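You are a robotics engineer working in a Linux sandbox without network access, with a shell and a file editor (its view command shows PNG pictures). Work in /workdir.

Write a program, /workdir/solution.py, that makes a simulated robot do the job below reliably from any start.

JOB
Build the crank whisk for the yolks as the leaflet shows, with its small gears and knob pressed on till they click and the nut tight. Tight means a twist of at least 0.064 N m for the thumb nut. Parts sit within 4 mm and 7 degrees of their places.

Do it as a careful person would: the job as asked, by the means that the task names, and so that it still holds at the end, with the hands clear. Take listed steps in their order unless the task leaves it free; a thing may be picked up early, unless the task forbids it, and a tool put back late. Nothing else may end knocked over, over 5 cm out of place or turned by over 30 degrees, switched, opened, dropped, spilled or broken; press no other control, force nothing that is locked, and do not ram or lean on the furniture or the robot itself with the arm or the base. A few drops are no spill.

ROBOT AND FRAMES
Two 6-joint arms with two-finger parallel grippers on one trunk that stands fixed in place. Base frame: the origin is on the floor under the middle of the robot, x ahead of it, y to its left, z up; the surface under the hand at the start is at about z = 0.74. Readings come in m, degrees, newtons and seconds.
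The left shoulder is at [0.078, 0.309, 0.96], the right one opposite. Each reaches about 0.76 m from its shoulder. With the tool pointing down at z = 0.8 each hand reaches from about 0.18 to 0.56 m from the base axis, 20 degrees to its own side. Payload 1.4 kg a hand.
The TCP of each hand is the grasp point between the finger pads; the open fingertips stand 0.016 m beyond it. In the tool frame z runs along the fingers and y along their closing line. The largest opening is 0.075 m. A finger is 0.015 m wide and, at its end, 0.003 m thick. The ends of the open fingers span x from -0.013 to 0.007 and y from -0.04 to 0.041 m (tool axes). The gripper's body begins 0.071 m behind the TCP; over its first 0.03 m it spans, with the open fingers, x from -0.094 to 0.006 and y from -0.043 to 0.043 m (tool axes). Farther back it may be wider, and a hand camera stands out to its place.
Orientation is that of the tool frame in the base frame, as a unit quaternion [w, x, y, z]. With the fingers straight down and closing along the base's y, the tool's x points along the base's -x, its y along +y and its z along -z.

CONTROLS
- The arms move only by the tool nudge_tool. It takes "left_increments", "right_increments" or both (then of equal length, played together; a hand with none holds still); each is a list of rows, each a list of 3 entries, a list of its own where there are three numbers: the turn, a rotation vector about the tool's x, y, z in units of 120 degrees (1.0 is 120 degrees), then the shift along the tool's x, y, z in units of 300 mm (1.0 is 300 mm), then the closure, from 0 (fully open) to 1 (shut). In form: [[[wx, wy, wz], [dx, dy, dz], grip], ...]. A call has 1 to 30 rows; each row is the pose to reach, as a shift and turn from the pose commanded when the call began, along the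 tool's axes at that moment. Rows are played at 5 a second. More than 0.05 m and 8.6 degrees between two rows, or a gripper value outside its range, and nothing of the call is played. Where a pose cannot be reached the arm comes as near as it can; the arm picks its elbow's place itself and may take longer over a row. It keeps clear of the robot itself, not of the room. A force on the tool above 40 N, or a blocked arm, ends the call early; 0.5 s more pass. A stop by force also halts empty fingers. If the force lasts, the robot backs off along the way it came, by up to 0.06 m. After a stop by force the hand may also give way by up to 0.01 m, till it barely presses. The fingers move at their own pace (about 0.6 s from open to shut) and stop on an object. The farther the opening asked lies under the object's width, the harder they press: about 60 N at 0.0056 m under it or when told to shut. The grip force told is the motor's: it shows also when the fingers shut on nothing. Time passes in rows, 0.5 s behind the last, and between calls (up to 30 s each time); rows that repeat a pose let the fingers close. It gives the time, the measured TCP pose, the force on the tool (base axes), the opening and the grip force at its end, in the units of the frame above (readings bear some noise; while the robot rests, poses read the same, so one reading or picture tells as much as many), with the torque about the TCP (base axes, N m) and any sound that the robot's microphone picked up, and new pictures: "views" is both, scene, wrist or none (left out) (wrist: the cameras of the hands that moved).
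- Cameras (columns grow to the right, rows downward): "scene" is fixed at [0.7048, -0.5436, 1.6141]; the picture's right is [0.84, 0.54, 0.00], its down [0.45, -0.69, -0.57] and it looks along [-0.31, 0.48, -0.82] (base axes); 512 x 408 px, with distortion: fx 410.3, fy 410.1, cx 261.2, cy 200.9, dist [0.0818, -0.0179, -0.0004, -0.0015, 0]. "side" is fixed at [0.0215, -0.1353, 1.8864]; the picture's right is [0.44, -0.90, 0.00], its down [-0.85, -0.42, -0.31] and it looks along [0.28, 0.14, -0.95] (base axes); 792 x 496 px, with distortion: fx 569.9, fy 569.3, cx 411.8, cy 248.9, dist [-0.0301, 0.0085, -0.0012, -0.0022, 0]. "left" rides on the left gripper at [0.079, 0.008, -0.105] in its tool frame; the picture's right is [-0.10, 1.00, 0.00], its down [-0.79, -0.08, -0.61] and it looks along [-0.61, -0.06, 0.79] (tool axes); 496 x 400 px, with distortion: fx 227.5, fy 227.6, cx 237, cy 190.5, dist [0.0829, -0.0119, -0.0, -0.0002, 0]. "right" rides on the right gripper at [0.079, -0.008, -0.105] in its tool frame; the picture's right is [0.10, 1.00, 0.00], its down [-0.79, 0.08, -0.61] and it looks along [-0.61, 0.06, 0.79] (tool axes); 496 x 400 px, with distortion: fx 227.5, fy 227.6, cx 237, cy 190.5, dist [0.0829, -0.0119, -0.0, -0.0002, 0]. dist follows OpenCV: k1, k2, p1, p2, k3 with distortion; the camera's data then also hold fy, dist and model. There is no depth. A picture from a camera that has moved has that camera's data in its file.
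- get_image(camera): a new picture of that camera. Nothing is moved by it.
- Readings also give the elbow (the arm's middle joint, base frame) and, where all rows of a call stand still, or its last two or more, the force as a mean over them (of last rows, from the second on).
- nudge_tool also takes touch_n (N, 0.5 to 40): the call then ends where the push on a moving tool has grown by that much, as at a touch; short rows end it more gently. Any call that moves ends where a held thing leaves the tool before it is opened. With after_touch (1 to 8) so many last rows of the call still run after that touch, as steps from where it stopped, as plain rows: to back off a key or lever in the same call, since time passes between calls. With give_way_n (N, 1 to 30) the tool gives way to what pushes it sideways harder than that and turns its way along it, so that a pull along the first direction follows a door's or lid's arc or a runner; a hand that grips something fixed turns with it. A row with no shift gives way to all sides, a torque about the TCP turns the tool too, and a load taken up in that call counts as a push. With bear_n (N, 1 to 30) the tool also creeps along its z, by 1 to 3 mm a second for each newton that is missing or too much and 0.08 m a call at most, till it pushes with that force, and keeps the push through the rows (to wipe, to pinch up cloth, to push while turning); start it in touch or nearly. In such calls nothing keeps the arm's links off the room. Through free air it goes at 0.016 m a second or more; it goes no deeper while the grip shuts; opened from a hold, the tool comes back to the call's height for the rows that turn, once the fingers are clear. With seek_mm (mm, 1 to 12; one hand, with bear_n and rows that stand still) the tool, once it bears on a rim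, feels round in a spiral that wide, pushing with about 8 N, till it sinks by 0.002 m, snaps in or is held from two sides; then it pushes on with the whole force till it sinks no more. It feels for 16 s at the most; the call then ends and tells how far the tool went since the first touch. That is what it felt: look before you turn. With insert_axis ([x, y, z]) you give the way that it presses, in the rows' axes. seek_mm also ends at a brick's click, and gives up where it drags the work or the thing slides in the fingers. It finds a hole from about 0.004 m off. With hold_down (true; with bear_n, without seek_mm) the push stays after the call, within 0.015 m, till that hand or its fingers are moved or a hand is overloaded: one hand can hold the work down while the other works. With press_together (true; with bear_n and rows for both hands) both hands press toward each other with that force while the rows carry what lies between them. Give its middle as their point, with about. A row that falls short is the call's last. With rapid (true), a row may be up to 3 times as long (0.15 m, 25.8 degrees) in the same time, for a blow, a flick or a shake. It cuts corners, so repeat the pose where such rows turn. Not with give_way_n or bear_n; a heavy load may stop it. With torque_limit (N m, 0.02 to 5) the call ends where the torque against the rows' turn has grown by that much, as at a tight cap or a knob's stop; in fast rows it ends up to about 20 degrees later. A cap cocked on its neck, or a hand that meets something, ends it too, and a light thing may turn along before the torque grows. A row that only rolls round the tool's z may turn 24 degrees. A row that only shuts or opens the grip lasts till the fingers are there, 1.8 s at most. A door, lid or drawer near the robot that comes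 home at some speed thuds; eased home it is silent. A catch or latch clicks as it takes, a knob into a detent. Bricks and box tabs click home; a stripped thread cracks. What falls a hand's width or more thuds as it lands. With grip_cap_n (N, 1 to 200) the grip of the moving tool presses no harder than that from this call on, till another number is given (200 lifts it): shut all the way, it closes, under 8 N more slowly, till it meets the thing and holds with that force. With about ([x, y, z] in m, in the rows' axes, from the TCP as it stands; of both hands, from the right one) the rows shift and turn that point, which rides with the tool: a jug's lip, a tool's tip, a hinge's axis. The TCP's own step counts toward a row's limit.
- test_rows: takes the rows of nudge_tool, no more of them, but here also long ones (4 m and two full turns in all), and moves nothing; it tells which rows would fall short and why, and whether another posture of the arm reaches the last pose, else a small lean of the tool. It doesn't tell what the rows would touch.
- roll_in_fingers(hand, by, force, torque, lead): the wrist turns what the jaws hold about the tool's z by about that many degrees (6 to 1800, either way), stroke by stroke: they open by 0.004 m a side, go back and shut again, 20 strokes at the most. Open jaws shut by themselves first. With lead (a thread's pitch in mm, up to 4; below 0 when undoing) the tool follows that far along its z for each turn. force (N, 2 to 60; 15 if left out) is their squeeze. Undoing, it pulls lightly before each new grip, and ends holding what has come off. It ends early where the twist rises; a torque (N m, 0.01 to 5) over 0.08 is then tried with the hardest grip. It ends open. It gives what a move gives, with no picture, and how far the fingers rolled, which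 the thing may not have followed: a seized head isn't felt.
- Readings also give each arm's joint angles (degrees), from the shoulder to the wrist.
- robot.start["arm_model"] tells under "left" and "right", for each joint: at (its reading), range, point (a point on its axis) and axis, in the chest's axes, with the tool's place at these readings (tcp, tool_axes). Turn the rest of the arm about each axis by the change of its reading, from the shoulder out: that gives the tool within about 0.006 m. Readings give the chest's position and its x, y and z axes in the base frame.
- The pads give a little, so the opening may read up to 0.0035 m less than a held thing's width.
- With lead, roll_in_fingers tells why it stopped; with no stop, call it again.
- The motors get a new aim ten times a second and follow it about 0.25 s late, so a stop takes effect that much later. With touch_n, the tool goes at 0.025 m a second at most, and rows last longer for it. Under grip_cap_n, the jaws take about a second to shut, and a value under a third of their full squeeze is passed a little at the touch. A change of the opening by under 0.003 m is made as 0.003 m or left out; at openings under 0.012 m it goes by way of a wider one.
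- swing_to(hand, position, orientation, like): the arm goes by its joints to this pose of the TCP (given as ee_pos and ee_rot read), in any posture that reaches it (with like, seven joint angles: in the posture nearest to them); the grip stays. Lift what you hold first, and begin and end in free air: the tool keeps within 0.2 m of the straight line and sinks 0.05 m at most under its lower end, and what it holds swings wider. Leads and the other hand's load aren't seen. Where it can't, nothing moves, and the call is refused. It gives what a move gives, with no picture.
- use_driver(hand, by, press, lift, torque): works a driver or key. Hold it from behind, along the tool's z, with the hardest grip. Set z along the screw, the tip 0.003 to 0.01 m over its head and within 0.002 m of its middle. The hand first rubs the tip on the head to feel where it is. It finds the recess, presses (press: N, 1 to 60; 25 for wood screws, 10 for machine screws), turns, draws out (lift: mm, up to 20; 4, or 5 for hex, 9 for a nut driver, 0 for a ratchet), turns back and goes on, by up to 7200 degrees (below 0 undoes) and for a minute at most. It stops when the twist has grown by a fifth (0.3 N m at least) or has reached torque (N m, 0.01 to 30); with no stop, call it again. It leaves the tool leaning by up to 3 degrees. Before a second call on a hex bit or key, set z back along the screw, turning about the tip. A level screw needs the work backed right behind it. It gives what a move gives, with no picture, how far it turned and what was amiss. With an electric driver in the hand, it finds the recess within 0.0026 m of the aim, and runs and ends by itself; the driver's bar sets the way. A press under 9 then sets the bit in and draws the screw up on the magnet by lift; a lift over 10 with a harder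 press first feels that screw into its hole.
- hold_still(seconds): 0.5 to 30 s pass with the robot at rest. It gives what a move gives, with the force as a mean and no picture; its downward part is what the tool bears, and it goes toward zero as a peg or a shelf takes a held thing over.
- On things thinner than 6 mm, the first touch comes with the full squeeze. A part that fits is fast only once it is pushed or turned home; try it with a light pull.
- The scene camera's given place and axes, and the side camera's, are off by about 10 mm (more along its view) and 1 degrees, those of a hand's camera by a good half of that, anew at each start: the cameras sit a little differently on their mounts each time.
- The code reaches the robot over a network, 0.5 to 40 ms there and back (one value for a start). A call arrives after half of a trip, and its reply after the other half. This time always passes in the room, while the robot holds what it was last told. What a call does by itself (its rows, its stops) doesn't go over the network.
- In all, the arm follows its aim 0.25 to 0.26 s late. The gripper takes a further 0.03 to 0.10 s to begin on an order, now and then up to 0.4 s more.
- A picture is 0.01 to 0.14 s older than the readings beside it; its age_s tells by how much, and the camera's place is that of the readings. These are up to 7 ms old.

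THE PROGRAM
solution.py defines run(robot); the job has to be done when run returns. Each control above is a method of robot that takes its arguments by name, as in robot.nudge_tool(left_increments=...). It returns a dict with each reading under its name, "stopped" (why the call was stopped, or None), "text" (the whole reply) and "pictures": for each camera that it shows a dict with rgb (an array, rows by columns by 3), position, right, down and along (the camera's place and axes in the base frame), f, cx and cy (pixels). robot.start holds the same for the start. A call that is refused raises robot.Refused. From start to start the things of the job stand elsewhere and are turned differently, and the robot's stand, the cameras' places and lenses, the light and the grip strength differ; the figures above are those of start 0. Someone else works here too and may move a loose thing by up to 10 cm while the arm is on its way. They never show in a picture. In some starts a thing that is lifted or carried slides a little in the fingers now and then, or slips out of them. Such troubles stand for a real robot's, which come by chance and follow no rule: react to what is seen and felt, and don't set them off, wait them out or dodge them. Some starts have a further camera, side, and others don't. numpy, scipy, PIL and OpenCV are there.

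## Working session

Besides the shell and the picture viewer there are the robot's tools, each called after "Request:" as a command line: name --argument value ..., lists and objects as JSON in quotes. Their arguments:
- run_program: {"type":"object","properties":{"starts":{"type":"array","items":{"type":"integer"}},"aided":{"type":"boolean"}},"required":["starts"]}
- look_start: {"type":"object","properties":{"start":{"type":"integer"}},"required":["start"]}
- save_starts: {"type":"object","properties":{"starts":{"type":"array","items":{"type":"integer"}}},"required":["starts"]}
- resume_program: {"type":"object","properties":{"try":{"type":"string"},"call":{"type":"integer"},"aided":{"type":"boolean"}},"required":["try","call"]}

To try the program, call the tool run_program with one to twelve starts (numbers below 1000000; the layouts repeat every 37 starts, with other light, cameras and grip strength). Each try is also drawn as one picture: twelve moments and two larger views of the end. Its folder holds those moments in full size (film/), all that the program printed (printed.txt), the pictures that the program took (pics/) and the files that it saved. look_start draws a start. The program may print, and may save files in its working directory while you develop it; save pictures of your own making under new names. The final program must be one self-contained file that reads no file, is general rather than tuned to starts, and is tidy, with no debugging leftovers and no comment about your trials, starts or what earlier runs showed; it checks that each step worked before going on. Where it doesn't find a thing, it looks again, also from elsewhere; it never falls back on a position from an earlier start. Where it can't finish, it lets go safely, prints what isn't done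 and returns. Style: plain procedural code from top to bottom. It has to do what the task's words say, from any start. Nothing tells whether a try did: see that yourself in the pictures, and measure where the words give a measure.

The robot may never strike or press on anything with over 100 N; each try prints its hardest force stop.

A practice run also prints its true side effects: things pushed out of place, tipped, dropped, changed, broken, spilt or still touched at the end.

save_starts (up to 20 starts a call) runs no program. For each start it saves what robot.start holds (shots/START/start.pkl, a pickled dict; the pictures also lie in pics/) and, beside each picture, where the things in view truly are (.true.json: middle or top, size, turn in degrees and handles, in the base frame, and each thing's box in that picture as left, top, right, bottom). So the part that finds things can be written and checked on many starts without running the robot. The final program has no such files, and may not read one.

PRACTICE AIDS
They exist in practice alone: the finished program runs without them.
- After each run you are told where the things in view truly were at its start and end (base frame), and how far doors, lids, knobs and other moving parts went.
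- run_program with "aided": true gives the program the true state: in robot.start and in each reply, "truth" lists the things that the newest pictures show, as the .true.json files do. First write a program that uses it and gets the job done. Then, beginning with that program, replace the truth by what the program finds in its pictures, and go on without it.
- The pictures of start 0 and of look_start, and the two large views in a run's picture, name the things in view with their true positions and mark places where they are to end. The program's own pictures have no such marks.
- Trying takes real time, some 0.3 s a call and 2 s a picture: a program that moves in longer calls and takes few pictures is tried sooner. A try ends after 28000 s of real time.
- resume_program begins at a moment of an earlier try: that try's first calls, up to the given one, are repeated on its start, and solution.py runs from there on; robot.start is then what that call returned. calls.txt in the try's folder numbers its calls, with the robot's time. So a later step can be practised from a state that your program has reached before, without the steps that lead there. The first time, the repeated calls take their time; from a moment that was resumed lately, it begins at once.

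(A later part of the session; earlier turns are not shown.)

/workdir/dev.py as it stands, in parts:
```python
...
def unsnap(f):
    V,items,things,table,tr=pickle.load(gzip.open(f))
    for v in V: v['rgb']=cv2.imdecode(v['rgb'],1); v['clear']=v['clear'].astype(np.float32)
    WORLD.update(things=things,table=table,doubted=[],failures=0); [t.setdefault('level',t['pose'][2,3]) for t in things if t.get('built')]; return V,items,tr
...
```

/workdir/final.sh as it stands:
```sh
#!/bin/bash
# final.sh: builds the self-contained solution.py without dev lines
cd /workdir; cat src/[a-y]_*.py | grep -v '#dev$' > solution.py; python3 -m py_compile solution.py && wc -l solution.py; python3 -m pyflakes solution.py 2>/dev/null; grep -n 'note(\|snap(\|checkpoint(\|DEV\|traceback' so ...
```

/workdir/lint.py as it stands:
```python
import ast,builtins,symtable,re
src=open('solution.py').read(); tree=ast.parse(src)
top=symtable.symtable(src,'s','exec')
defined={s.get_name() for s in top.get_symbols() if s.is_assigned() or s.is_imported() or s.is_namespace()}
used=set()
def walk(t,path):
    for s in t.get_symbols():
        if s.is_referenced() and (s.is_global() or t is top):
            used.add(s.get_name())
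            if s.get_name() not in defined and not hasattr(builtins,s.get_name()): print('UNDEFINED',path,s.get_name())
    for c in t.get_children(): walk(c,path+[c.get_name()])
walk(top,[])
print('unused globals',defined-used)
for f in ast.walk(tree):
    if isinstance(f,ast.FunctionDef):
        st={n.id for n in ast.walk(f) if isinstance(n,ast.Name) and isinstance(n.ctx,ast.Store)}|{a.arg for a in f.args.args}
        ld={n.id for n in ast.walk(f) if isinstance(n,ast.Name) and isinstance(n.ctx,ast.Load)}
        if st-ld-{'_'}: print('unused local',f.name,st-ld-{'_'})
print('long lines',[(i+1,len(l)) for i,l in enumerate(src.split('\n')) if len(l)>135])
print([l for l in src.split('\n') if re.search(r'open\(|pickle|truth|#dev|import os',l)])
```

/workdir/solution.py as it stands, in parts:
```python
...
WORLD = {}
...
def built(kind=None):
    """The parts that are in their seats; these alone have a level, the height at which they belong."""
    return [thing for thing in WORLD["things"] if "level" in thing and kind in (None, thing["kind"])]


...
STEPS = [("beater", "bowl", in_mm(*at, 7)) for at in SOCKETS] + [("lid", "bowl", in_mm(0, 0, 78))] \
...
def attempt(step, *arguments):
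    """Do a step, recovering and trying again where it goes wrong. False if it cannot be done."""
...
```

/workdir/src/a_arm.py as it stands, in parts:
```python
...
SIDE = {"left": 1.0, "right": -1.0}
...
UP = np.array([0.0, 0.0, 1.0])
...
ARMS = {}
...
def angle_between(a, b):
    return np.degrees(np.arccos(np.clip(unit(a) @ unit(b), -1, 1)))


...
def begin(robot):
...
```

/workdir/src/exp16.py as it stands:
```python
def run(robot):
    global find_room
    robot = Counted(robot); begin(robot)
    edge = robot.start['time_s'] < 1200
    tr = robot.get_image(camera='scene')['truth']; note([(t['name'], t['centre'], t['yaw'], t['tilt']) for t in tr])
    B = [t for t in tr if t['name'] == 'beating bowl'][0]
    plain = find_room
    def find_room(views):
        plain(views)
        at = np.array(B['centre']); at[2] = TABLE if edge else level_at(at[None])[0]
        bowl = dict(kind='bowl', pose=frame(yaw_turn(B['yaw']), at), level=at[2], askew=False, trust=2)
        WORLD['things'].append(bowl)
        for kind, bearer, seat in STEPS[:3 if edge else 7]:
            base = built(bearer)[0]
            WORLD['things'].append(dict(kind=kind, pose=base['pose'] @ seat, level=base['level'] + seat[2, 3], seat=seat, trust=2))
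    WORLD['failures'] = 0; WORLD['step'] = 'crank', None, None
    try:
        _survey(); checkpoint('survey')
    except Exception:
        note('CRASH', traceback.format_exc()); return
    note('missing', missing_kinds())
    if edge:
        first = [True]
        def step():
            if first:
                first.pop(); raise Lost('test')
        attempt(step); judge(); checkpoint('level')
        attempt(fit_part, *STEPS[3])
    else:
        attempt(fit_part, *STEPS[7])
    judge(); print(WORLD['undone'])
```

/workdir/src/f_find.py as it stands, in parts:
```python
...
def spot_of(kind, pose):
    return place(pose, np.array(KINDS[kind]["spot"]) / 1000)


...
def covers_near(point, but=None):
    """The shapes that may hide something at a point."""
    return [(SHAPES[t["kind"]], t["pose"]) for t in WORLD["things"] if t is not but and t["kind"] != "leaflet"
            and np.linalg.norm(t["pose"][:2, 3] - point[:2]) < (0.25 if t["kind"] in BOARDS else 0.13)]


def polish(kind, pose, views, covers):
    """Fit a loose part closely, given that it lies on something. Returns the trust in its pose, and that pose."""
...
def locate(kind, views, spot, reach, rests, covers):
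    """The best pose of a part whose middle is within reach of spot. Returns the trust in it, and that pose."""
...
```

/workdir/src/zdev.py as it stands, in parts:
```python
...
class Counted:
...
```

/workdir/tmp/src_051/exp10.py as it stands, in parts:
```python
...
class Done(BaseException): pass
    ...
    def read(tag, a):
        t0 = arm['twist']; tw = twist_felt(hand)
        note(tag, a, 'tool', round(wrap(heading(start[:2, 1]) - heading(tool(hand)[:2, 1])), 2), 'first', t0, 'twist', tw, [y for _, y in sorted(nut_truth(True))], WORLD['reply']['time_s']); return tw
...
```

```bash
cd /workdir && sed -n 210,222p src/a_arm.py && python3 - <<'E'
s=open('/workdir/src/exp16.py').read()
s=s.replace("    robot = Counted(robot); begin(robot)\n","    robot = Counted(robot)\n    robot.start = dict(robot.hold_still(seconds=1.0), pictures={h: robot.get_image(camera=h)['pictures'][h] for h in SIDE})\n    begin(robot)\n")
open('/workdir/src/exp16.py','w').write(s)
E
./build.sh src/zdev.py src/exp16.py; grep -n "def look" -A14 src/*.py | head -40; grep -n "def take_readings" -A14 src/a_arm.py; grep -n "def swing" -A22 src/a_arm.py
```

```text
    w, x, y, z = reply[hand + "_ee_rot"]
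    return frame(Rotation.from_quat([x, y, z, w]).as_matrix(), reply[hand + "_ee_pos"])


def given_mount(hand, reply):
    """The place that the robot gives for a camera on its hand: the usual one, unless it differs beyond the noise."""
    R = Rotation.from_euler("ZYZ", [-174.4 * SIDE[hand], 37.727, -90.035], degrees=True).as_matrix()
    usual = frame(R, (0.0792, 0.0077 * SIDE[hand], -0.10477))
    change = twist_between(usual, inverse(read_pose(hand, reply)) @ camera_frame(reply["pictures"][hand]))
    return nudged(usual, change * np.repeat(np.linalg.norm(change.reshape(2, 3), axis=1) > (0.001, 0.007), 3))


def read_joints(hand, reply):
3146 solution.py
src/b_calib.py:65:def look(hand):
src/b_calib.py-66-    """A new picture of a hand's camera, with its true pose."""
src/b_calib.py-67-    reply = WORLD["robot"].get_image(camera=hand)
src/b_calib.py-68-    ARMS[hand]["q"] = read_joints(hand, reply)
src/b_calib.py-69-    listen(reply)
src/b_calib.py-70-    return make_view(hand, reply["pictures"][hand])
src/b_calib.py-71-
src/b_calib.py-72-
src/b_calib.py-73-def fit_mount(hand, views):
src/b_calib.py-74-    """Find how the camera sits on its hand from the outline of the open fingers."""
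src/b_calib.py-75-    views = [v for v in views if v["hand"] == hand and v["gap"] > 0.07]
src/b_calib.py-76-    grey = np.percentile([v["rgb"].mean(-1) for v in views], 65, axis=0).astype(np.float32)
src/b_calib.py-77-    points, tangents, sides = [], [], []
src/b_calib.py-78-    for side in (-1, 1):
src/b_calib.py-79-        corners = FINGER_OUTLINE * (1, side, 1) + (0, side * 0.0375, 0)
--
src/g_look.py:38:def look_past(hand, farthest=1.0):
src/g_look.py-39-    """A picture in which what the other arm hides, up to some distance, is left out."""
src/g_look.py-40-    view = look(hand)
src/g_look.py-41-    centres, radii = placed_balls(OTHER[hand], ARMS[OTHER[hand]]["q"])
src/g_look.py-42-    depths = (centres - view["camera"][:3, 3]) @ view["camera"][:3, 2]
src/g_look.py-43-    near = (depths > 0.03) & (np.linalg.norm(centres - view["camera"][:3, 3], axis=1) < farthest)
src/g_look.py-44-    sizes = 1.5 + 1.2 * view["lens"]["f"] * radii[near] / depths[near]
src/g_look.py-45-    for spot, size in zip(np.round(8 * project(view, centres[near])), np.round(8 * sizes)):
src/g_look.py-46-        cv2.circle(view["clear"], (int(spot[0]), int(spot[1])), int(size), 0, -1, shift=3)
src/g_look.py-47-    return view
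src/g_look.py-48-
src/g_look.py-49-
src/g_look.py-50-def open_sight(eyes, points, centres, radii):
src/g_look.py-51-    """The share of some points that balls do not hide, for each of some eyes."""
src/g_look.py-52-    sight = points - eyes[:, None]
235:def take_readings(reply, hand, via=()):
236-    """Note a reply for the hand that moved; via are the joint angles that it passed."""
237-    arm = ARMS[hand]
238-    q = read_joints(hand, reply)
239-    way = [arm["q"]] + [v + (q - via[-1]) for v in via[:-1]] + [q]
240-    for a, b in zip(way, way[1:]):
241-        arm["play"] = np.clip(arm["play"] - (b - a), -PLAY, PLAY)
242-    arm.update(q=q, gap=reply[hand + "_finger_gap"], twist=reply[hand + "_wrist_torque"][2])
243-    WORLD["reply"] = reply
244-    listen(reply)
245-
246-
247-def begin(robot):
248-    WORLD.update(robot=robot, reply=robot.start, things=[], doubted=[], undone=[], sweeps=0, floor=TABLE,
249-                 table=(0.3, -0.35, 0.55), random=np.random.default_rng(0))
350:def swing(hand, postures, speed=0.035, **options):
351-    """Go by the joints through postures, easing into the last one."""
352-    way = [ARMS[hand]["q"]]
353-    for q in np.reshape(postures, (-1, 6)):
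354-        way += list(np.linspace(way[-1], q, row_count(hand, way[-1], q, speed) + 1)[1:])
355-    ease = [way[-1] + (way[-2] - way[-1]) * share for share in (0.4, 0.1, 0)]
356-    return drive(hand, way[1:-1] + ease, **options)
357-
358-
359-def move(hand, goal, speed=0.012, **options):
360-    """Go in a straight line to a true tool pose, easing in."""
361-    here = tool(hand)
362-    count = row_count(hand, ARMS[hand]["q"], joints_for(hand, goal), speed)
363-    shares = np.r_[1:count, count - 0.4, count - 0.1, count] / count
364-    return drive(hand, joints_for(hand, np.array([between(here, goal, s) for s in shares])), **options)
365-
366-
367-def set_grip(hand, grip, **options):
368-    return play_rows(hand, [ARMS[hand]["aim"]] * 3, [grip] * 3, **options)
369-
370-
371-def shut_on(hand, width, **options):
372-    """Shut the fingers on something of a known width, slowly till they have met it."""
```

```bash
cd /workdir && python3 - <<'E'
s=open('/workdir/src/exp16.py').read()
s=s.replace("    WORLD['failures'] = 0; WORLD['step'] = 'crank', None, None\n","        WORLD['step'] = 'crank', built('lid')[0], STEPS[7][2]\n    WORLD['failures'] = 0\n")
s=s.replace("        attempt(fit_part, *STEPS[3])\n","")
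open('/workdir/src/exp16.py','w').write(s)
E
./build.sh src/zdev.py src/exp16.py; tail -34 solution.py; python3 -m pyflakes solution.py 2>&1 | head
```

```text
3146 solution.py

def run(robot):
    global find_room
    robot = Counted(robot)
    robot.start = dict(robot.hold_still(seconds=1.0), pictures={h: robot.get_image(camera=h)['pictures'][h] for h in SIDE})
    begin(robot)
    edge = robot.start['time_s'] < 1200
    tr = robot.get_image(camera='scene')['truth']; note([(t['name'], t['centre'], t['yaw'], t['tilt']) for t in tr])
    B = [t for t in tr if t['name'] == 'beating bowl'][0]
    plain = find_room
    def find_room(views):
        plain(views)
        at = np.array(B['centre']); at[2] = TABLE if edge else level_at(at[None])[0]
        bowl = dict(kind='bowl', pose=frame(yaw_turn(B['yaw']), at), level=at[2], askew=False, trust=2)
        WORLD['things'].append(bowl)
        for kind, bearer, seat in STEPS[:3 if edge else 7]:
            base = built(bearer)[0]
            WORLD['things'].append(dict(kind=kind, pose=base['pose'] @ seat, level=base['level'] + seat[2, 3], seat=seat, trust=2))
        WORLD['step'] = 'crank', built('lid')[0], STEPS[7][2]
    WORLD['failures'] = 0
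    try:
        _survey(); checkpoint('survey')
    except Exception:
        note('CRASH', traceback.format_exc()); return
    note('missing', missing_kinds())
    if edge:
        first = [True]
        def step():
            if first:
                first.pop(); raise Lost('test')
        attempt(step); judge(); checkpoint('level')
    else:
        attempt(fit_part, *STEPS[7])
    judge(); print(WORLD['undone'])
python3.13: No module named pyflakes
```

Request:
resume_program --try "051_start309" --call 1039 --aided true

```text
start 309: the program ran to its end; ended at 1780 s after 345 calls; force stops 0; side effects: none; picture: runs/054_start309/film.png
truly, at the start (base frame, m): beating bowl middle [0.381, 0.185, 0.784], turned -84.0 degrees; wire beater middle [0.268, 0.399, 0.756], turned 53.0 degrees; wire beater middle [0.468, 0.346, 0.765], turned -172.0 degrees; gear lid middle [0.544, 0.52, 0.789], turned 97.0 degrees; drive gear middle [0.541, -0.185, 0.776], turned -113.0 degrees; gear cover middle [0.493, -0.045, 0.767], turned -90.0 degrees; crank arm middle [0.382, -0.044, 0.76], turned 107.0 degrees; small gear middle [0.342, 0.074, 0.748], turned -140.0 degrees; small gear middle [0.488, -0.272, 0.748], turned -55.0 degrees; thumb nut middle [0.44, -0.257, 0.747], turned 111.0 degrees; crank knob middle [0.313, -0.179, 0.762], turned -78.0 degrees; gear board middle [0.418, -0.1, 0.745], turned -90.0 degrees; beater board middle [0.443, 0.461, 0.753], turned -89.0 degrees
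truly, at the end (base frame, m): beating bowl middle [0.383, 0.187, 0.784], turned -87.0 degrees; gear lid middle [0.382, 0.213, 0.857], turned -88.0 degrees; drive gear middle [0.408, 0.188, 0.859], turned -98.0 degrees; gear cover middle [0.384, 0.186, 0.85], turned -88.0 degrees; crank arm middle [0.388, 0.173, 0.878], turned -143.0 degrees; small gear middle [0.369, 0.164, 0.842], turned -138.0 degrees; small gear middle [0.368, 0.207, 0.842], turned -72.0 degrees; thumb nut middle [0.44, -0.257, 0.747], turned 111.0 degrees; crank knob middle [0.318, -0.179, 0.762], turned -14.0 degrees; gear board middle [0.418, -0.1, 0.745], turned -90.0 degrees; beater board middle [0.443, 0.461, 0.753], turned -89.0 degrees; whisk leaflet middle [0.767, 0.152, 0.873], turned -94.0 degrees
[]
```

Request:
resume_program --try "051_start307" --call 829 --aided true

```text
start 307: the program ran to its end; ended at 1463 s after 246 calls; force stops 0; side effects: none; picture: runs/055_start307/film.png
truly, at the start (base frame, m): beating bowl middle [0.445, 0.106, 0.784], turned -88.0 degrees; wire beater middle [0.342, 0.281, 0.756], turned 109.0 degrees; wire beater middle [0.409, 0.508, 0.756], turned 26.0 degrees; gear lid middle [0.583, 0.463, 0.789], turned 157.0 degrees; drive gear middle [0.569, -0.284, 0.776], turned -157.0 degrees; gear cover middle [0.59, -0.127, 0.767], turned 90.0 degrees; crank arm middle [0.286, 0.157, 0.75], turned -149.0 degrees; small gear middle [0.301, 0.078, 0.748], turned 119.0 degrees; small gear middle [0.384, -0.224, 0.758], turned -35.0 degrees; thumb nut middle [0.309, -0.179, 0.747], turned 35.0 degrees; crank knob middle [0.446, -0.105, 0.762], turned -175.0 degrees; beater board middle [0.503, 0.377, 0.753], turned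 -84.0 degrees; gear board middle [0.487, -0.149, 0.745], turned -101.0 degrees
truly, at the end (base frame, m): beating bowl middle [0.428, 0.102, 0.784], turned 156.0 degrees; wire beater middle [0.414, 0.125, 0.796], turned 143.0 degrees; wire beater middle [0.454, 0.109, 0.796], turned -153.0 degrees; gear lid middle [0.453, 0.093, 0.857], turned 159.0 degrees; drive gear middle [0.569, -0.284, 0.776], turned -157.0 degrees; gear cover middle [0.59, -0.127, 0.767], turned 90.0 degrees; crank arm middle [0.286, 0.157, 0.75], turned -149.0 degrees; small gear middle [0.399, 0.198, 0.748], turned -52.0 degrees; small gear middle [0.384, -0.224, 0.758], turned -35.0 degrees; thumb nut middle [0.309, -0.179, 0.747], turned 35.0 degrees; crank knob middle [0.445, -0.109, 0.762], turned -111.0 degrees; gear board middle [0.487, -0.149, 0.745], turned -101.0 degrees; beater board middle [0.503, 0.377, 0.753], turned -84.0 degrees; whisk leaflet middle [0.811, 0.095, 0.873], turned -87.0 degrees
At 1270 s, trying again: test
[]
```

```bash
cd /workdir; cut -c1-220 runs/054_start309/log.txt | tail -n +2 | head -70; echo ======; cut -c1-260 runs/055_start307/log.txt | tail -n +2| head -40
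```

```text
[158 44s] survey 48 0.305
[223 189s] seek 2 [] {'beater': ['c0.89', 'c0.95', 'c0.00', 'c0.00', 'c0.00', 'c0.59', 'c0.53', 'c0.58', 'c0.62']}
[223 189s] CHECKPOINT survey
[223 189s] missing []
[229 193s] inspect crank [1.12, 1.18] trust 1.175 moved [ 0.04 -0.13 -0.23] tilt 90.8
[229 205s] plan crank left direct 4.911 cost 4.911 lean 66 take 0.785 own 3.416 
[237 205s] in sight 1.0
[237 205s] hover crank 0.833 [-0.35 -0.66 -0.02]
[258 206s] gripped crank gap 29.1 48.9 off [ 0.39 -0.21  0.66]
[268 209s]   base lid 0.722 [-4.02  1.65 -2.01] [[0.4, 0.1, 0.0], [0.1, -0.3, -1.0]]
[268 210s]   hold crank 0.971 [-0.73 -0.58  0.53 -0.04 -3.64  0.27] [0.97]
[268 210s]   room [19.39 21.84] [5.73] 0.646
[276 210s] CHECKPOINT over crank
[280 213s]   base lid 0.742 [-0.11  0.25 -0.97] [[0.3, 0.0, -0.1], [-0.2, -0.6, -0.5]]
[280 213s]   hold crank 1.053 [ 0.37  0.09 -0.14  0.07 -1.01 -0.26] [1.05]
[280 213s]   change [ 0.    0.03 -0.24 -0.95 -0.43  1.03]
[296 213s]   sink 4.0 14.658 [ 3.27 -1.35]
[306 214s]   sink 1.658 14.659 [ 4.14 -1.74]
[320 214s]   sink 5.659 6.587 [2.36 0.07]
[324 214s]   sink -1.413 0.754 [2.33 0.3 ]
[330 217s]   base lid 0.787 [ 2.52  1.85 -1.52] [[0.2, -0.2, -0.1], [0.7, -0.9, -0.9]]
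[330 217s]   hold crank 1.152 [-0.08  0.28 -0.27  0.11  0.03  0.13] [1.15]
[330 217s] insert error [1.56 1.12 0.74 1.45]
[342 221s]   base lid 0.816 [-0.42 -1.21  0.82] [[-0.4, 0.2, 0.0], [-0.3, -0.3, -0.2]]
[342 221s] sight crank 1.475 [-1.52 24.44 51.64]
[342 221s] check crank True [ 1.62  0.14  2.19 -0.06]
[345 221s] JUDGE ('beate', -21, -15, 56, -169, 1) ('beate', 21, -15, 56, 99, 0) ('lid', -26, 0, 117, -1, 0) ('gear', 0, 25, 119, -11, 0) ('cover', 1, 1, 110, -1, 0) ('arm', 14, 4, 138, -56, 2) ('gear', 22, -15, 102, -51,
======
[151 23s] BARRED right [ 76.  25.  24. -57. -43.  55.] 0.005 0.131 right hand would fall short: row 7, 8, 9, 10 (row 7: the arm would meet the robot's body; short by 0.01 m and 3.0 degrees; no clear posture reaches th
[152 23s]   > nudge right hand out of reach, approached as far as the arm can: row 7 (row 7: the arm would meet the robot's body; short by 0.003 m and 1.0 degrees)
[152 23s] REACH right [ 74.  26.  23. -54. -42.  56.] 0.009 0.138 [ 74.  26.  23. -55. -42.  55.]
[156 45s] survey 48 0.246
[157 79s] CHECKPOINT survey
[157 79s] missing []
[157 79s] TROUBLE test ['attempt', 'step']
[182 90s] find whisk [11.89  1.1   0.3 ]
[194 92s] footing [0.47 0.05 0.75] 4.685 False True 0.0 0.712
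[194 92s] push level right [-48.94  39.32  -0.  ] 35 [ 0.29  0.5  -0.82]
[232 103s] find whisk [16.44  8.94 -0.19]
[240 104s] footing [0.44 0.1  0.74] 0.392 False False 0.0 0.725
[240 106s]   base lid 1.307 [-0.39 -0.22  0.11] [[0.4, 0.3, 0.1], [-0.0, -0.2, -0.6]]
[243 106s] JUDGE ('beate', 22, -15, 56, -13, 2) ('beate', -21, -17, 56, 51, 2) ('lid', -26, -2, 117, 3, 0) ('gear', -286, 295, 36, 47, 0) ('cover', -241, 143, 27, -66, 0) ('arm', 152, 8, 10, 55, 0) ('gear', 66, -76, 8, 152, 0) ('gear', -92, 316, 18, 169, 0) ('
[243 106s] CHECKPOINT level
[246 106s] JUDGE ('beate', 22, -15, 56, -13, 2) ('beate', -21, -17, 56, 51, 2) ('lid', -26, -2, 117, 3, 0) ('gear', -286, 295, 36, 47, 0) ('cover', -241, 143, 27, -66, 0) ('arm', 152, 8, 10, 55, 0) ('gear', 66, -76, 8, 152, 0) ('gear', -92, 316, 18, 169, 0) ('
```

```bash
cd /workdir && grep -n "def shift_grid" -A8 src/*.py; cat > t102.py <<'E'
from dev import *
for f in sorted(glob.glob('runs/050_*/*inspectcrank.pgz'))[int(sys.argv[1])::2][:7]:
    V,items,tr=unsnap(f); kind,pose=items[0]; WORLD['sweeps']=1
    for h in SIDE: ARMS[h]['white']=np.log([150,150,150])
    me=[t for t in WORLD['things'] if t['kind']=='crank'][0]
    spot=spot_of(kind,pose); cov=covers_near(spot,me); t=time.time()
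    print(f[5:32], 'polish %.2f'%polish(kind,pose,V,cov)[0], [(r,round(s,2),round(angle_between(p[:3,2],UP))) for r in (0,90,177) for s,p in [locate(kind,V,spot,0.008,[r],cov)]], round(time.time()-t))
E
(python3 t102.py 0 > tmp/o0.txt 2>&1 &) ; python3 t102.py 1; sleep 3; cat tmp/o0.txt
```

```text
src/c_fit.py:254:def shift_grid(reach, step, heights=(0.0,)):
src/c_fit.py-255-    axis = np.arange(-round(reach / step), round(reach / step) + 1) * step
src/c_fit.py-256-    return np.array([(x, y, z) for x in axis for y in axis for z in heights if np.hypot(x, y) <= reach + step / 2])
050_start100/s1394_inspectc polish 1.43 [(0, np.float64(1.43), 11), (90, np.float64(0.48), 85), (177, np.float64(0.8), 169)] 4
050_start114/s0966_inspectc polish 1.00 [(0, np.float64(1.01), 0), (90, np.float64(0.44), 90), (177, np.float64(0.68), 177)] 2
050_start127/s1083_inspectc polish 1.26 [(0, np.float64(1.27), 0), (90, np.float64(0.36), 91), (177, np.float64(0.88), 177)] 2
050_start216/s0264_inspectc polish 1.37 [(0, np.float64(1.37), 0), (90, np.float64(0.39), 91), (177, np.float64(0.7), 177)] 3
050_start217/s1175_inspectc polish 1.33 [(0, np.float64(1.34), 0), (90, np.float64(0.62), 91), (177, np.float64(1.1), 177)] 4
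050_start220/s0917_inspectc polish 1.53 [(0, np.float64(1.53), 0), (90, np.float64(0.55), 89), (177, np.float64(1.07), 177)] 3
050_start229/s1208_inspectc polish 1.34 [(0, np.float64(1.34), 0), (90, np.float64(0.4), 107), (177, np.float64(1.0), 178)] 4
050_start100/s0316_inspectc polish 1.38 [(0, np.float64(1.38), 11), (90, np.float64(0.54), 72), (177, np.float64(0.87), 173)] 4
050_start100/s1548_inspectc polish 1.51 [(0, np.float64(1.51), 11), (90, np.float64(0.62), 60), (177, np.float64(1.05), 169)] 4
050_start127/s1040_inspectc polish 1.23 [(0, np.float64(1.23), 0), (90, np.float64(0.63), 67), (177, np.float64(0.79), 177)] 4
050_start147/s0960_inspectc polish 1.37 [(0, np.float64(1.37), 0), (90, np.float64(0.43), 89), (177, np.float64(0.84), 177)] 4
050_start216/s0541_inspectc polish 1.49 [(0, np.float64(1.49), 0), (90, np.float64(0.47), 91), (177, np.float64(0.99), 177)] 3
050_start220/s0188_inspectc polish 1.11 [(0, np.float64(1.11), 0), (90, np.float64(0.34), 90), (177, np.float64(0.64), 177)] 2
050_start222/s0943_inspectc polish 1.27 [(0, np.float64(1.27), 0), (90, np.float64(0.48), 89), (177, np.float64(0.76), 177)] 4
```

```bash
cd /workdir && ./final.sh; python3 lint.py; for d in runs/051_start3*; do echo "== $d"; cut -c1-150 $d/printed.txt | head -8; done
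```

```text
2965 solution.py
unused globals {'wire', 'k', 'run'}
long lines []
['    """Where a camera sits on its hand: as the robot gives it or, with errors, in truth."""']
== runs/051_start300
== runs/051_start301
At 810 s, trying again: the left hand was stopped: stopped in row 3 (left hand): the held thing left the tool; the commanded pose is now the measured 
== runs/051_start302
At 581 s, trying again: the left arm was stopped on its way: stopped in row 6 (left hand): the held thing left the tool; the commanded pose is now the
At 906 s, trying again: the left arm was stopped on its way: stopped in row 7 (left hand): the held thing left the tool; the commanded pose is now the
At 2499 s, trying again: no finger can reach the place to push
== runs/051_start303
At 280 s, trying again: the left arm was stopped on its way: stopped in row 7 (left hand): the held thing left the tool; the commanded pose is now the
== runs/051_start304
== runs/051_start305
At 668 s, trying again: the beater cannot be brought home as it is held
At 746 s, trying again: the beater is not in the fingers
At 860 s, trying again: the beater is not in the fingers
== runs/051_start306
At 468 s, trying again: the right arm was stopped on its way: stopped in row 7 (right hand): the held thing left the tool; the commanded pose is now t
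== runs/051_start307
At 366 s, trying again: the left arm was stopped on its way: stopped in row 7 (left hand): the held thing left the tool; the commanded pose is now the
At 854 s, trying again: the whisk is not where it was
At 1004 s, trying again: the small gear does not go into its seat
At 1164 s, trying again: the small gear does not go into its seat
At 1702 s, trying again: the drive gear does not go into its seat
At 1929 s, trying again: the drive gear does not go into its seat
At 2150 s, trying again: the drive gear does not go into its seat
At 2390 s, trying again: the drive gear does not go into its seat
== runs/051_start308
At 489 s, trying again: the beater is not in the fingers
== runs/051_start309
At 1047 s, trying again: the cover is not in the fingers
At 1276 s, trying again: the left arm was stopped on its way: stopped in row 4 (left hand): the held thing left the tool; the commanded pose is now th
At 2300 s, trying again: no crank is to be seen
At 2886 s, trying again: no crank is to be seen
At 3098 s, trying again: no crank is to be seen
At 3137 s, trying again: no crank is to be seen
At 3139 s, trying again: no crank is to be seen
At 3140 s, trying again: no crank is to be seen
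== runs/051_start310
At 368 s, trying again: the left arm was stopped on its way: stopped in row 1 (left hand): the held thing left the tool; the commanded pose is now the
== runs/051_start311
At 1107 s, trying again: the small gear is not in the fingers
```

```bash
cd /workdir && cp solution.py tmp/final_056.py && rm -rf tmp/src_056 && cp -r src tmp/src_056
```

```text
(no output)
```

Request:
run_program --starts '[400,401,402,403,404,405,406,407,408,409]'

```text
start 400: the program ran to its end; ended at 2266 s after 1826 calls; force stops 0; side effects: none; picture: runs/056_start400/film.png
truly, at the start (base frame, m): beating bowl middle [0.519, 0.16, 0.784], turned -72.0 degrees; wire beater middle [0.345, 0.287, 0.755], turned 77.0 degrees; wire beater middle [0.344, 0.16, 0.755], turned -162.0 degrees; gear lid middle [0.581, 0.385, 0.789], turned 180.0 degrees; drive gear middle [0.659, -0.168, 0.776], turned 44.0 degrees; gear cover middle [0.52, -0.035, 0.767], turned -2.0 degrees; crank arm middle [0.335, -0.078, 0.75], turned -80.0 degrees; small gear middle [0.406, -0.187, 0.758], turned 7.0 degrees; small gear middle [0.397, -0.018, 0.758], turned 80.0 degrees; thumb nut middle [0.37, 0.089, 0.747], turned 90.0 degrees; crank knob middle [0.471, -0.245, 0.762], turned -112.0 degrees; gear board middle [0.521, -0.127, 0.745], turned -79.0 degrees
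truly, at the end (base frame, m): beating bowl middle [0.466, 0.194, 0.784], turned 148.0 degrees; wire beater middle [0.492, 0.198, 0.796], turned 103.0 degrees; wire beater middle [0.456, 0.219, 0.796], turned 107.0 degrees; gear lid middle [0.489, 0.182, 0.857], turned 150.0 degrees; drive gear middle [0.453, 0.173, 0.859], turned 73.0 degrees; gear cover middle [0.466, 0.196, 0.85], turned 150.0 degrees; crank arm middle [0.451, 0.199, 0.878], turned 95.0 degrees; small gear middle [0.456, 0.219, 0.842], turned -9.0 degrees; small gear middle [0.492, 0.198, 0.842], turned -75.0 degrees; thumb nut middle [0.453, 0.173, 0.893], turned 101.0 degrees; crank knob middle [0.447, 0.232, 0.891], turned -138.0 degrees; beater board middle [0.552, 0.483, 0.753], turned -99.0 degrees

start 401: the program ran to its end; ended at 2272 s after 1800 calls; force stops 0; side effects: none; picture: runs/056_start401/film.png
truly, at the start (base frame, m): beating bowl middle [0.478, 0.155, 0.784], turned -91.0 degrees; wire beater middle [0.554, 0.266, 0.755], turned 36.0 degrees; wire beater middle [0.341, 0.05, 0.755], turned -9.0 degrees; gear lid middle [0.586, 0.446, 0.789], turned 169.0 degrees; drive gear middle [0.625, -0.286, 0.776], turned 79.0 degrees; gear cover middle [0.612, -0.094, 0.767], turned -34.0 degrees; crank arm middle [0.457, -0.093, 0.76], turned 136.0 degrees; small gear middle [0.313, -0.084, 0.748], turned 130.0 degrees; small gear middle [0.496, -0.292, 0.758], turned -177.0 degrees; thumb nut middle [0.43, -0.285, 0.757], turned -47.0 degrees; crank knob middle [0.358, 0.013, 0.752], turned -66.0 degrees; beater board middle [0.514, 0.435, 0.753], turned -91.0 degrees
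truly, at the end (base frame, m): beating bowl middle [0.45, 0.158, 0.784], turned 152.0 degrees; wire beater middle [0.476, 0.162, 0.796], turned 113.0 degrees; wire beater middle [0.439, 0.182, 0.796], turned 106.0 degrees; gear lid middle [0.473, 0.144, 0.857], turned 151.0 degrees; drive gear middle [0.437, 0.135, 0.859], turned 125.0 degrees; gear cover middle [0.448, 0.158, 0.85], turned 151.0 degrees; crank arm middle [0.433, 0.16, 0.878], turned 99.0 degrees; small gear middle [0.476, 0.162, 0.842], turned -1.0 degrees; small gear middle [0.439, 0.182, 0.842], turned -124.0 degrees; thumb nut middle [0.437, 0.135, 0.893], turned -61.0 degrees; crank knob middle [0.428, 0.193, 0.891], turned -44.0 degrees; beater board middle [0.514, 0.435, 0.753], turned -91.0 degrees
At 1376 s, trying again: something pushes the fingers off the crank

start 402: the program ran to its end; ended at 2289 s after 1818 calls; force stops 0; side effects: none; picture: runs/056_start402/film.png
truly, at the start (base frame, m): beating bowl middle [0.498, 0.23, 0.784], turned -90.0 degrees; wire beater middle [0.373, 0.291, 0.755], turned -90.0 degrees; wire beater middle [0.498, 0.369, 0.765], turned -87.0 degrees; gear lid middle [0.545, 0.6, 0.789], turned 154.0 degrees; drive gear middle [0.428, -0.202, 0.772], turned 68.0 degrees; gear cover middle [0.624, 0.04, 0.767], turned -101.0 degrees; crank arm middle [0.668, -0.126, 0.76], turned 76.0 degrees; small gear middle [0.399, 0.23, 0.748], turned -151.0 degrees; small gear middle [0.394, 0.132, 0.748], turned -51.0 degrees; thumb nut middle [0.584, -0.226, 0.747], turned 147.0 degrees; crank knob middle [0.44, 0.132, 0.752], turned -74.0 degrees; beater board middle [0.552, 0.491, 0.753], turned -82.0 degrees
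truly, at the end (base frame, m): beating bowl middle [0.427, -0.048, 0.794], turned 149.0 degrees; wire beater middle [0.454, -0.045, 0.806], turned 7.0 degrees; wire beater middle [0.418, -0.022, 0.806], turned 103.0 degrees; gear lid middle [0.45, -0.062, 0.867], turned 147.0 degrees; drive gear middle [0.413, -0.068, 0.869], turned 28.0 degrees; gear cover middle [0.425, -0.047, 0.86], turned 148.0 degrees; crank arm middle [0.412, -0.043, 0.888], turned 93.0 degrees; small gear middle [0.419, -0.022, 0.852], turned -165.0 degrees; small gear middle [0.454, -0.046, 0.852], turned -103.0 degrees; thumb nut middle [0.414, -0.068, 0.903], turned 168.0 degrees; crank knob middle [0.41, -0.009, 0.901], turned -26.0 degrees; beater board middle [0.552, 0.491, 0.753], turned -82.0 degrees

start 403: the program ran to its end; ended at 2247 s after 1698 calls; force stops 0; side effects: none; picture: runs/056_start403/film.png
truly, at the start (base frame, m): beating bowl middle [0.456, 0.094, 0.784], turned -95.0 degrees; wire beater middle [0.293, 0.134, 0.755], turned -84.0 degrees; wire beater middle [0.327, 0.496, 0.756], turned 45.0 degrees; gear lid middle [0.54, 0.384, 0.789], turned 175.0 degrees; drive gear middle [0.505, -0.276, 0.776], turned 32.0 degrees; gear cover middle [0.496, -0.1, 0.767], turned 13.0 degrees; crank arm middle [0.642, -0.304, 0.75], turned -32.0 degrees; small gear middle [0.644, -0.017, 0.748], turned -24.0 degrees; small gear middle [0.545, -0.38, 0.748], turned -142.0 degrees; thumb nut middle [0.369, -0.191, 0.757], turned -74.0 degrees; crank knob middle [0.361, -0.328, 0.762], turned 174.0 degrees; beater board middle [0.485, 0.39, 0.753], turned -105.0 degrees; gear board middle [0.45, -0.196, 0.745], turned -91.0 degrees
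truly, at the end (base frame, m): beating bowl middle [0.358, 0.014, 0.784], turned 28.0 degrees; wire beater middle [0.347, -0.01, 0.796], turned 15.0 degrees; wire beater middle [0.384, 0.01, 0.796], turned 72.0 degrees; gear lid middle [0.335, 0.0, 0.857], turned 29.0 degrees; drive gear middle [0.346, 0.035, 0.859], turned 74.0 degrees; gear cover middle [0.358, 0.014, 0.85], turned 32.0 degrees; crank arm middle [0.368, 0.024, 0.878], turned -28.0 degrees; small gear middle [0.347, -0.011, 0.842], turned 37.0 degrees; small gear middle [0.385, 0.01, 0.842], turned -100.0 degrees; thumb nut middle [0.346, 0.035, 0.893], turned -93.0 degrees; crank knob middle [0.397, 0.008, 0.891], turned -140.0 degrees; beater board middle [0.485, 0.39, 0.753], turned -105.0 degrees; gear board middle [0.45, -0.196, 0.745], turned -91.0 degrees
At 650 s, trying again: the lid is not in the fingers

start 404: the program ran to its end; ended at 2148 s after 1646 calls; force stops 0; side effects: none; picture: runs/056_start404/film.png
truly, at the start (base frame, m): beating bowl middle [0.464, 0.206, 0.784], turned -88.0 degrees; wire beater middle [0.434, 0.564, 0.763], turned -170.0 degrees; wire beater middle [0.308, 0.546, 0.755], turned 178.0 degrees; gear lid middle [0.557, 0.433, 0.789], turned 91.0 degrees; drive gear middle [0.526, -0.265, 0.772], turned 36.0 degrees; gear cover middle [0.582, 0.0, 0.766], turned -170.0 degrees; crank arm middle [0.585, 0.152, 0.75], turned 73.0 degrees; small gear middle [0.369, -0.061, 0.758], turned -81.0 degrees; small gear middle [0.275, -0.001, 0.748], turned 140.0 degrees; thumb nut middle [0.317, -0.135, 0.757], turned -174.0 degrees; crank knob middle [0.643, -0.239, 0.752], turned 40.0 degrees; gear board middle [0.47,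 -0.11, 0.745], turned -92.0 degrees; beater board middle [0.463, 0.432, 0.753], turned -95.0 degrees
truly, at the end (base frame, m): beating bowl middle [0.347, 0.107, 0.784], turned -177.0 degrees; wire beater middle [0.325, 0.122, 0.796], turned 5.0 degrees; wire beater middle [0.368, 0.123, 0.796], turned 7.0 degrees; gear lid middle [0.373, 0.107, 0.857], turned -180.0 degrees; drive gear middle [0.347, 0.081, 0.859], turned 27.0 degrees; gear cover middle [0.347, 0.106, 0.85], turned -180.0 degrees; crank arm middle [0.333, 0.102, 0.878], turned 124.0 degrees; small gear middle [0.325, 0.122, 0.842], turned 124.0 degrees; small gear middle [0.368, 0.122, 0.842], turned -51.0 degrees; thumb nut middle [0.347, 0.081, 0.893], turned -153.0 degrees; crank knob middle [0.314, 0.129, 0.891], turned -175.0 degrees; beater board middle [0.463, 0.432, 0.753], turned -95.0 degrees

start 405: the program ran to its end; ended at 2170 s after 1697 calls; force stops 0; side effects: none; picture: runs/056_start405/film.png
truly, at the start (base frame, m): beating bowl middle [0.405, 0.069, 0.784], turned -97.0 degrees; wire beater middle [0.381, 0.191, 0.755], turned -90.0 degrees; wire beater middle [0.349, 0.463, 0.765], turned -49.0 degrees; gear lid middle [0.521, 0.391, 0.789], turned 97.0 degrees; drive gear middle [0.284, -0.267, 0.776], turned 135.0 degrees; gear cover middle [0.422, -0.116, 0.767], turned -75.0 degrees; crank arm middle [0.251, -0.022, 0.75], turned -33.0 degrees; small gear middle [0.417, -0.377, 0.748], turned 12.0 degrees; small gear middle [0.283, -0.132, 0.758], turned 83.0 degrees; thumb nut middle [0.533, -0.366, 0.747], turned 29.0 degrees; crank knob middle [0.36, -0.302, 0.762], turned 87.0 degrees; gear board middle [0.418, -0.2, 0.745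], turned -90.0 degrees; beater board middle [0.429, 0.37, 0.753], turned -84.0 degrees
truly, at the end (base frame, m): beating bowl middle [0.348, 0.061, 0.784], turned -179.0 degrees; wire beater middle [0.369, 0.077, 0.796], turned 151.0 degrees; wire beater middle [0.326, 0.076, 0.796], turned -9.0 degrees; gear lid middle [0.374, 0.06, 0.857], turned 179.0 degrees; drive gear middle [0.347, 0.035, 0.859], turned -105.0 degrees; gear cover middle [0.346, 0.06, 0.85], turned 179.0 degrees; crank arm middle [0.333, 0.056, 0.878], turned 124.0 degrees; small gear middle [0.369, 0.076, 0.842], turned -133.0 degrees; small gear middle [0.326, 0.076, 0.842], turned -133.0 degrees; thumb nut middle [0.347, 0.036, 0.893], turned 87.0 degrees; crank knob middle [0.314, 0.084, 0.891], turned -129.0 degrees; beater board middle [0.429, 0.37, 0.753], turned -84.0 degrees; gear board middle [0.418, -0.2, 0.745], turned -90.0 degrees
At 865 s, trying again: the small gear is not in the fingers

start 406: the program ran to its end; ended at 2172 s after 1706 calls; force stops 0; side effects: none; picture: runs/056_start406/film.png
truly, at the start (base frame, m): beating bowl middle [0.424, 0.199, 0.784], turned -106.0 degrees; wire beater middle [0.226, 0.405, 0.755], turned 13.0 degrees; wire beater middle [0.536, 0.547, 0.765], turned -151.0 degrees; gear lid middle [0.421, 0.421, 0.789], turned -15.0 degrees; drive gear middle [0.284, -0.105, 0.776], turned -20.0 degrees; gear cover middle [0.526, -0.204, 0.764], turned 172.0 degrees; crank arm middle [0.228, 0.009, 0.75], turned -111.0 degrees; small gear middle [0.559, 0.126, 0.748], turned 148.0 degrees; small gear middle [0.269, 0.105, 0.748], turned 137.0 degrees; thumb nut middle [0.376, -0.211, 0.747], turned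 -32.0 degrees; crank knob middle [0.387, 0.05, 0.762], turned 137.0 degrees; gear board middle [0.418, -0.05, 0.745], turned -90.0 degrees; beater board middle [0.4, 0.538, 0.753], turned -101.0 degrees
truly, at the end (base frame, m): beating bowl middle [0.424, 0.199, 0.784], turned -107.0 degrees; wire beater middle [0.403, 0.184, 0.796], turned -170.0 degrees; wire beater middle [0.415, 0.224, 0.796], turned -123.0 degrees; gear lid middle [0.432, 0.225, 0.857], turned -108.0 degrees; drive gear middle [0.448, 0.192, 0.859], turned 18.0 degrees; gear cover middle [0.425, 0.2, 0.85], turned -108.0 degrees; crank arm middle [0.424, 0.184, 0.878], turned -163.0 degrees; small gear middle [0.414, 0.224, 0.842], turned 159.0 degrees; small gear middle [0.402, 0.185, 0.842], turned 114.0 degrees; thumb nut middle [0.448, 0.192, 0.893], turned 11.0 degrees; crank knob middle [0.392, 0.174, 0.891], turned -103.0 degrees; beater board middle [0.4, 0.538, 0.753], turned -101.0 degrees
At 582 s, trying again: the left arm was stopped on its way: stopped in row 7 (left hand): the held thing left the tool; the commanded pose is now the measured one

start 407: the program ran to its end; ended at 2449 s after 1861 calls; force stops 0; side effects: none; picture: runs/056_start407/film.png
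truly, at the start (base frame, m): beating bowl middle [0.359, 0.053, 0.784], turned -85.0 degrees; wire beater middle [0.257, 0.521, 0.755], turned -172.0 degrees; wire beater middle [0.485, 0.121, 0.755], turned 7.0 degrees; gear lid middle [0.435, 0.416, 0.789], turned -136.0 degrees; drive gear middle [0.558, -0.351, 0.771], turned 93.0 degrees; gear cover middle [0.332, -0.27, 0.767], turned 175.0 degrees; crank arm middle [0.227, -0.049, 0.75], turned 41.0 degrees; small gear middle [0.444, -0.137, 0.758], turned -70.0 degrees; small gear middle [0.322, -0.158, 0.758], turned 130.0 degrees; thumb nut middle [0.356, -0.38, 0.754], turned 8.0 degrees; crank knob middle [0.384, -0.028, 0.752], turned -107.0 degrees; gear board middle [0.384, -0.239, 0.745], turned -94.0 degrees; beater board middle [0.348, 0.352, 0.753], turned -94.0 degrees
truly, at the end (base frame, m): beating bowl middle [0.36, 0.052, 0.784], turned -86.0 degrees; wire beater middle [0.344, 0.031, 0.796], turned 56.0 degrees; wire beater middle [0.342, 0.072, 0.796], turned -11.0 degrees; gear lid middle [0.357, 0.079, 0.857], turned -87.0 degrees; drive gear middle [0.383, 0.054, 0.859], turned 141.0 degrees; gear cover middle [0.358, 0.051, 0.85], turned -86.0 degrees; crank arm middle [0.364, 0.038, 0.878], turned -141.0 degrees; small gear middle [0.343, 0.031, 0.842], turned -31.0 degrees; small gear middle [0.342, 0.072, 0.842], turned -178.0 degrees; thumb nut middle [0.384, 0.054, 0.893], turned 133.0 degrees; crank knob middle [0.338, 0.017, 0.891], turned -114.0 degrees; beater board middle [0.348, 0.352, 0.753], turned -94.0 degrees; gear board middle [0.384, -0.239, 0.745], turned -94.0 degrees
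At 551 s, trying again: the left hand was stopped: stopped in row 3 (left hand): the held thing left the tool; the commanded pose is now the measured one

start 408: the program ran to its end; ended at 2452 s after 1886 calls; force stops 0; side effects: none; picture: runs/056_start408/film.png
truly, at the start (base frame, m): beating bowl middle [0.448, 0.18, 0.784], turned -90.0 degrees; wire beater middle [0.385, 0.329, 0.763], turned -52.0 degrees; wire beater middle [0.498, 0.318, 0.755], turned 114.0 degrees; gear lid middle [0.464, 0.582, 0.789], turned -121.0 degrees; drive gear middle [0.583, -0.228, 0.776], turned -87.0 degrees; gear cover middle [0.328, -0.139, 0.767], turned 59.0 degrees; crank arm middle [0.597, 0.23, 0.75], turned 154.0 degrees; small gear middle [0.419, 0.002, 0.758], turned 6.0 degrees; small gear middle [0.347, 0.231, 0.748], turned 96.0 degrees; thumb nut middle [0.407, 0.073, 0.747], turned -14.0 degrees; crank knob middle [0.557, -0.033, 0.762], turned 161.0 degrees; beater board middle [0.482, 0.466, 0.753], turned -71.0 degrees; gear board middle [0.478, -0.132, 0.745], turned -100.0 degrees
truly, at the end (base frame, m): beating bowl middle [0.465, 0.184, 0.784], turned 119.0 degrees; wire beater middle [0.469, 0.21, 0.796], turned 118.0 degrees; wire beater middle [0.49, 0.174, 0.796], turned 114.0 degrees; gear lid middle [0.478, 0.16, 0.857], turned 120.0 degrees; drive gear middle [0.443, 0.171, 0.859], turned -42.0 degrees; gear cover middle [0.464, 0.183, 0.85], turned 120.0 degrees; crank arm middle [0.453, 0.194, 0.878], turned 66.0 degrees; small gear middle [0.49, 0.173, 0.842], turned 26.0 degrees; small gear middle [0.469, 0.21, 0.842], turned 92.0 degrees; thumb nut middle [0.443, 0.171, 0.893], turned 132.0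 degrees; crank knob middle [0.466, 0.225, 0.891], turned 109.0 degrees; beater board middle [0.482, 0.466, 0.753], turned -71.0 degrees
Not done: the knob may not be home

start 409: the program ran to its end; ended at 2584 s after 1913 calls; force stops 0; side effects: none; picture: runs/056_start409/film.png
truly, at the start (base frame, m): beating bowl middle [0.38, 0.249, 0.784], turned -83.0 degrees; wire beater middle [0.351, 0.387, 0.76], turned -16.0 degrees; wire beater middle [0.582, 0.29, 0.755], turned 112.0 degrees; gear lid middle [0.487, 0.565, 0.789], turned -20.0 degrees; drive gear middle [0.464, -0.233, 0.766], turned 177.0 degrees; gear cover middle [0.504, 0.028, 0.767], turned -87.0 degrees; crank arm middle [0.436, 0.121, 0.75], turned 5.0 degrees; small gear middle [0.343, 0.118, 0.748], turned 39.0 degrees; small gear middle [0.339, -0.217, 0.75], turned 27.0 degrees; thumb nut middle [0.314, -0.01, 0.757], turned -145.0 degrees; crank knob middle [0.299, -0.129, 0.762], turned -73.0 degrees; gear board middle [0.432, -0.03, 0.745], turned -87.0 degrees
truly, at the end (base frame, m): beating bowl middle [0.417, 0.27, 0.784], turned -70.0 degrees; wire beater middle [0.411, 0.245, 0.796], turned 36.0 degrees; wire beater middle [0.395, 0.284, 0.796], turned 147.0 degrees; gear lid middle [0.407, 0.295, 0.857], turned -66.0 degrees; drive gear middle [0.441, 0.281, 0.859], turned -170.0 degrees; gear cover middle [0.418, 0.272, 0.85], turned -68.0 degrees; crank arm middle [0.427, 0.26, 0.878], turned -125.0 degrees; small gear middle [0.413, 0.244, 0.842], turned 42.0 degrees; small gear middle [0.395, 0.282, 0.842], turned 164.0 degrees; thumb nut middle [0.441, 0.28, 0.893], turned -93.0 degrees; crank knob middle [0.423, 0.22, 0.874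], turned -94.0 degrees; beater board middle [0.426, 0.524, 0.753], turned -97.0 degrees
At 315 s, trying again: the beater is not in the fingers
At 982 s, trying again: the small gear is not in the fingers
At 2422 s, trying again: the whisk is not where it was
Not done: the knob may not be home
```

```bash
cd /workdir; for s in 408 409; do echo == $s; cat runs/056_start$s/printed.txt; ls runs/056_start$s; ls runs/056_start$s/pics | grep png | sort -n | tail -62 | tr '\n' ' '; echo; tail -3 runs/056_start$s/calls.txt; done; cat mont.py
```

```text
== 408
Not done: the knob may not be home
calls.txt
film
film.png
pics
printed.txt
solution.py
1177_left.png 1205_left.png 1206_right.png 1217_left.png 1218_right.png 1242_left.png 1243_right.png 1250_left.png 1253_left.png 1260_left.png 1263_left.png 1267_left.png 1288_left.png 1289_right.png 1296_left.png 1297_right.png 1302_left.png 1303_right.png 1308_left.png 1309_right.png 1326_left.png 1327_right.png 1338_left.png 1341_left.png 1344_left.png 1347_left.png 1638_left.png 1641_left.png 1645_left.png 1648_left.png 1651_left.png 1660_right.png 1664_right.png 1700_right.png 1703_right.png 1713_left.png 1738_left.png 1739_right.png 1746_left.png 1747_right.png 1770_left.png 1771_right.png 1786_left.png 1789_left.png 1826_left.png 1829_left.png 1867_left.png 1870_left.png 1873_left.png 1876_left.png 1894_left.png 1897_left.png 1900_left.png 1903_left.png 1906_left.png 1909_left.png 1913_left.png 1918_left.png 1936_left.png 1939_left.png 1942_left.png 1947_left.png 
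1884 2450.6 s nudge_tool
1885 2451.3 s nudge_tool
1886 2452.0 s nudge_tool
== 409
At 315 s, trying again: the beater is not in the fingers
At 982 s, trying again: the small gear is not in the fingers
At 2422 s, trying again: the whisk is not where it was
Not done: the knob may not be home
calls.txt
film
film.png
pics
printed.txt
solution.py
1546_right.png 1549_right.png 1557_left.png 1582_left.png 1583_right.png 1592_left.png 1593_right.png 1598_left.png 1599_right.png 1606_left.png 1607_right.png 1673_left.png 1674_right.png 1677_left.png 1678_right.png 1685_left.png 1686_right.png 1689_left.png 1690_right.png 1713_left.png 1714_right.png 1743_left.png 1748_left.png 1751_left.png 1756_left.png 1783_left.png 1786_left.png 1789_left.png 1792_left.png 1795_left.png 1798_left.png 1822_left.png 1827_left.png 1830_left.png 1833_left.png 1836_left.png 1839_left.png 1843_left.png 1848_left.png 1851_left.png 1854_left.png 1859_right.png 1862_left.png 1867_right.png 1870_right.png 1882_left.png 1885_right.png 1890_left.png 1897_left.png 1902_left.png 1905_left.png 1912_right.png 1920_left.png 1923_left.png 1926_left.png 1929_left.png 1932_left.png 1937_right.png 1959_right.png 1966_left.png 1969_left.png 1972_left.png 
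1911 2582.4 s nudge_tool
1912 2583.2 s nudge_tool
1913 2583.9 s nudge_tool
import sys,cv2,numpy as np
# usage: mont.py out cols scale files...
out=sys.argv[1]; cols=int(sys.argv[2]); sc=float(sys.argv[3]); fs=sys.argv[4:]
ims=[]
for f in fs:
    crop=None
    if '@' in f: f,c=f.split('@'); crop=list(map(int,c.split(',')))
    im=cv2.imread(f)
    if crop: im=im[crop[1]:crop[3],crop[0]:crop[2]]
    im=cv2.resize(im,None,fx=sc,fy=sc,interpolation=cv2.INTER_CUBIC if sc>=1 else cv2.INTER_AREA)
    cv2.putText(im,f.split('/')[-1][:-4],(4,14),0,0.5,(0,255,255),1); ims.append(im)
H=max(i.shape[0] for i in ims); W=max(i.shape[1] for i in ims)
rows=(len(ims)+cols-1)//cols
M=np.zeros((rows*H,cols*W,3),np.uint8)
for k,i in enumerate(ims): M[k//cols*H:k//cols*H+i.shape[0],k%cols*W:k%cols*W+i.shape[1]]=i
cv2.imwrite(out,M)
```

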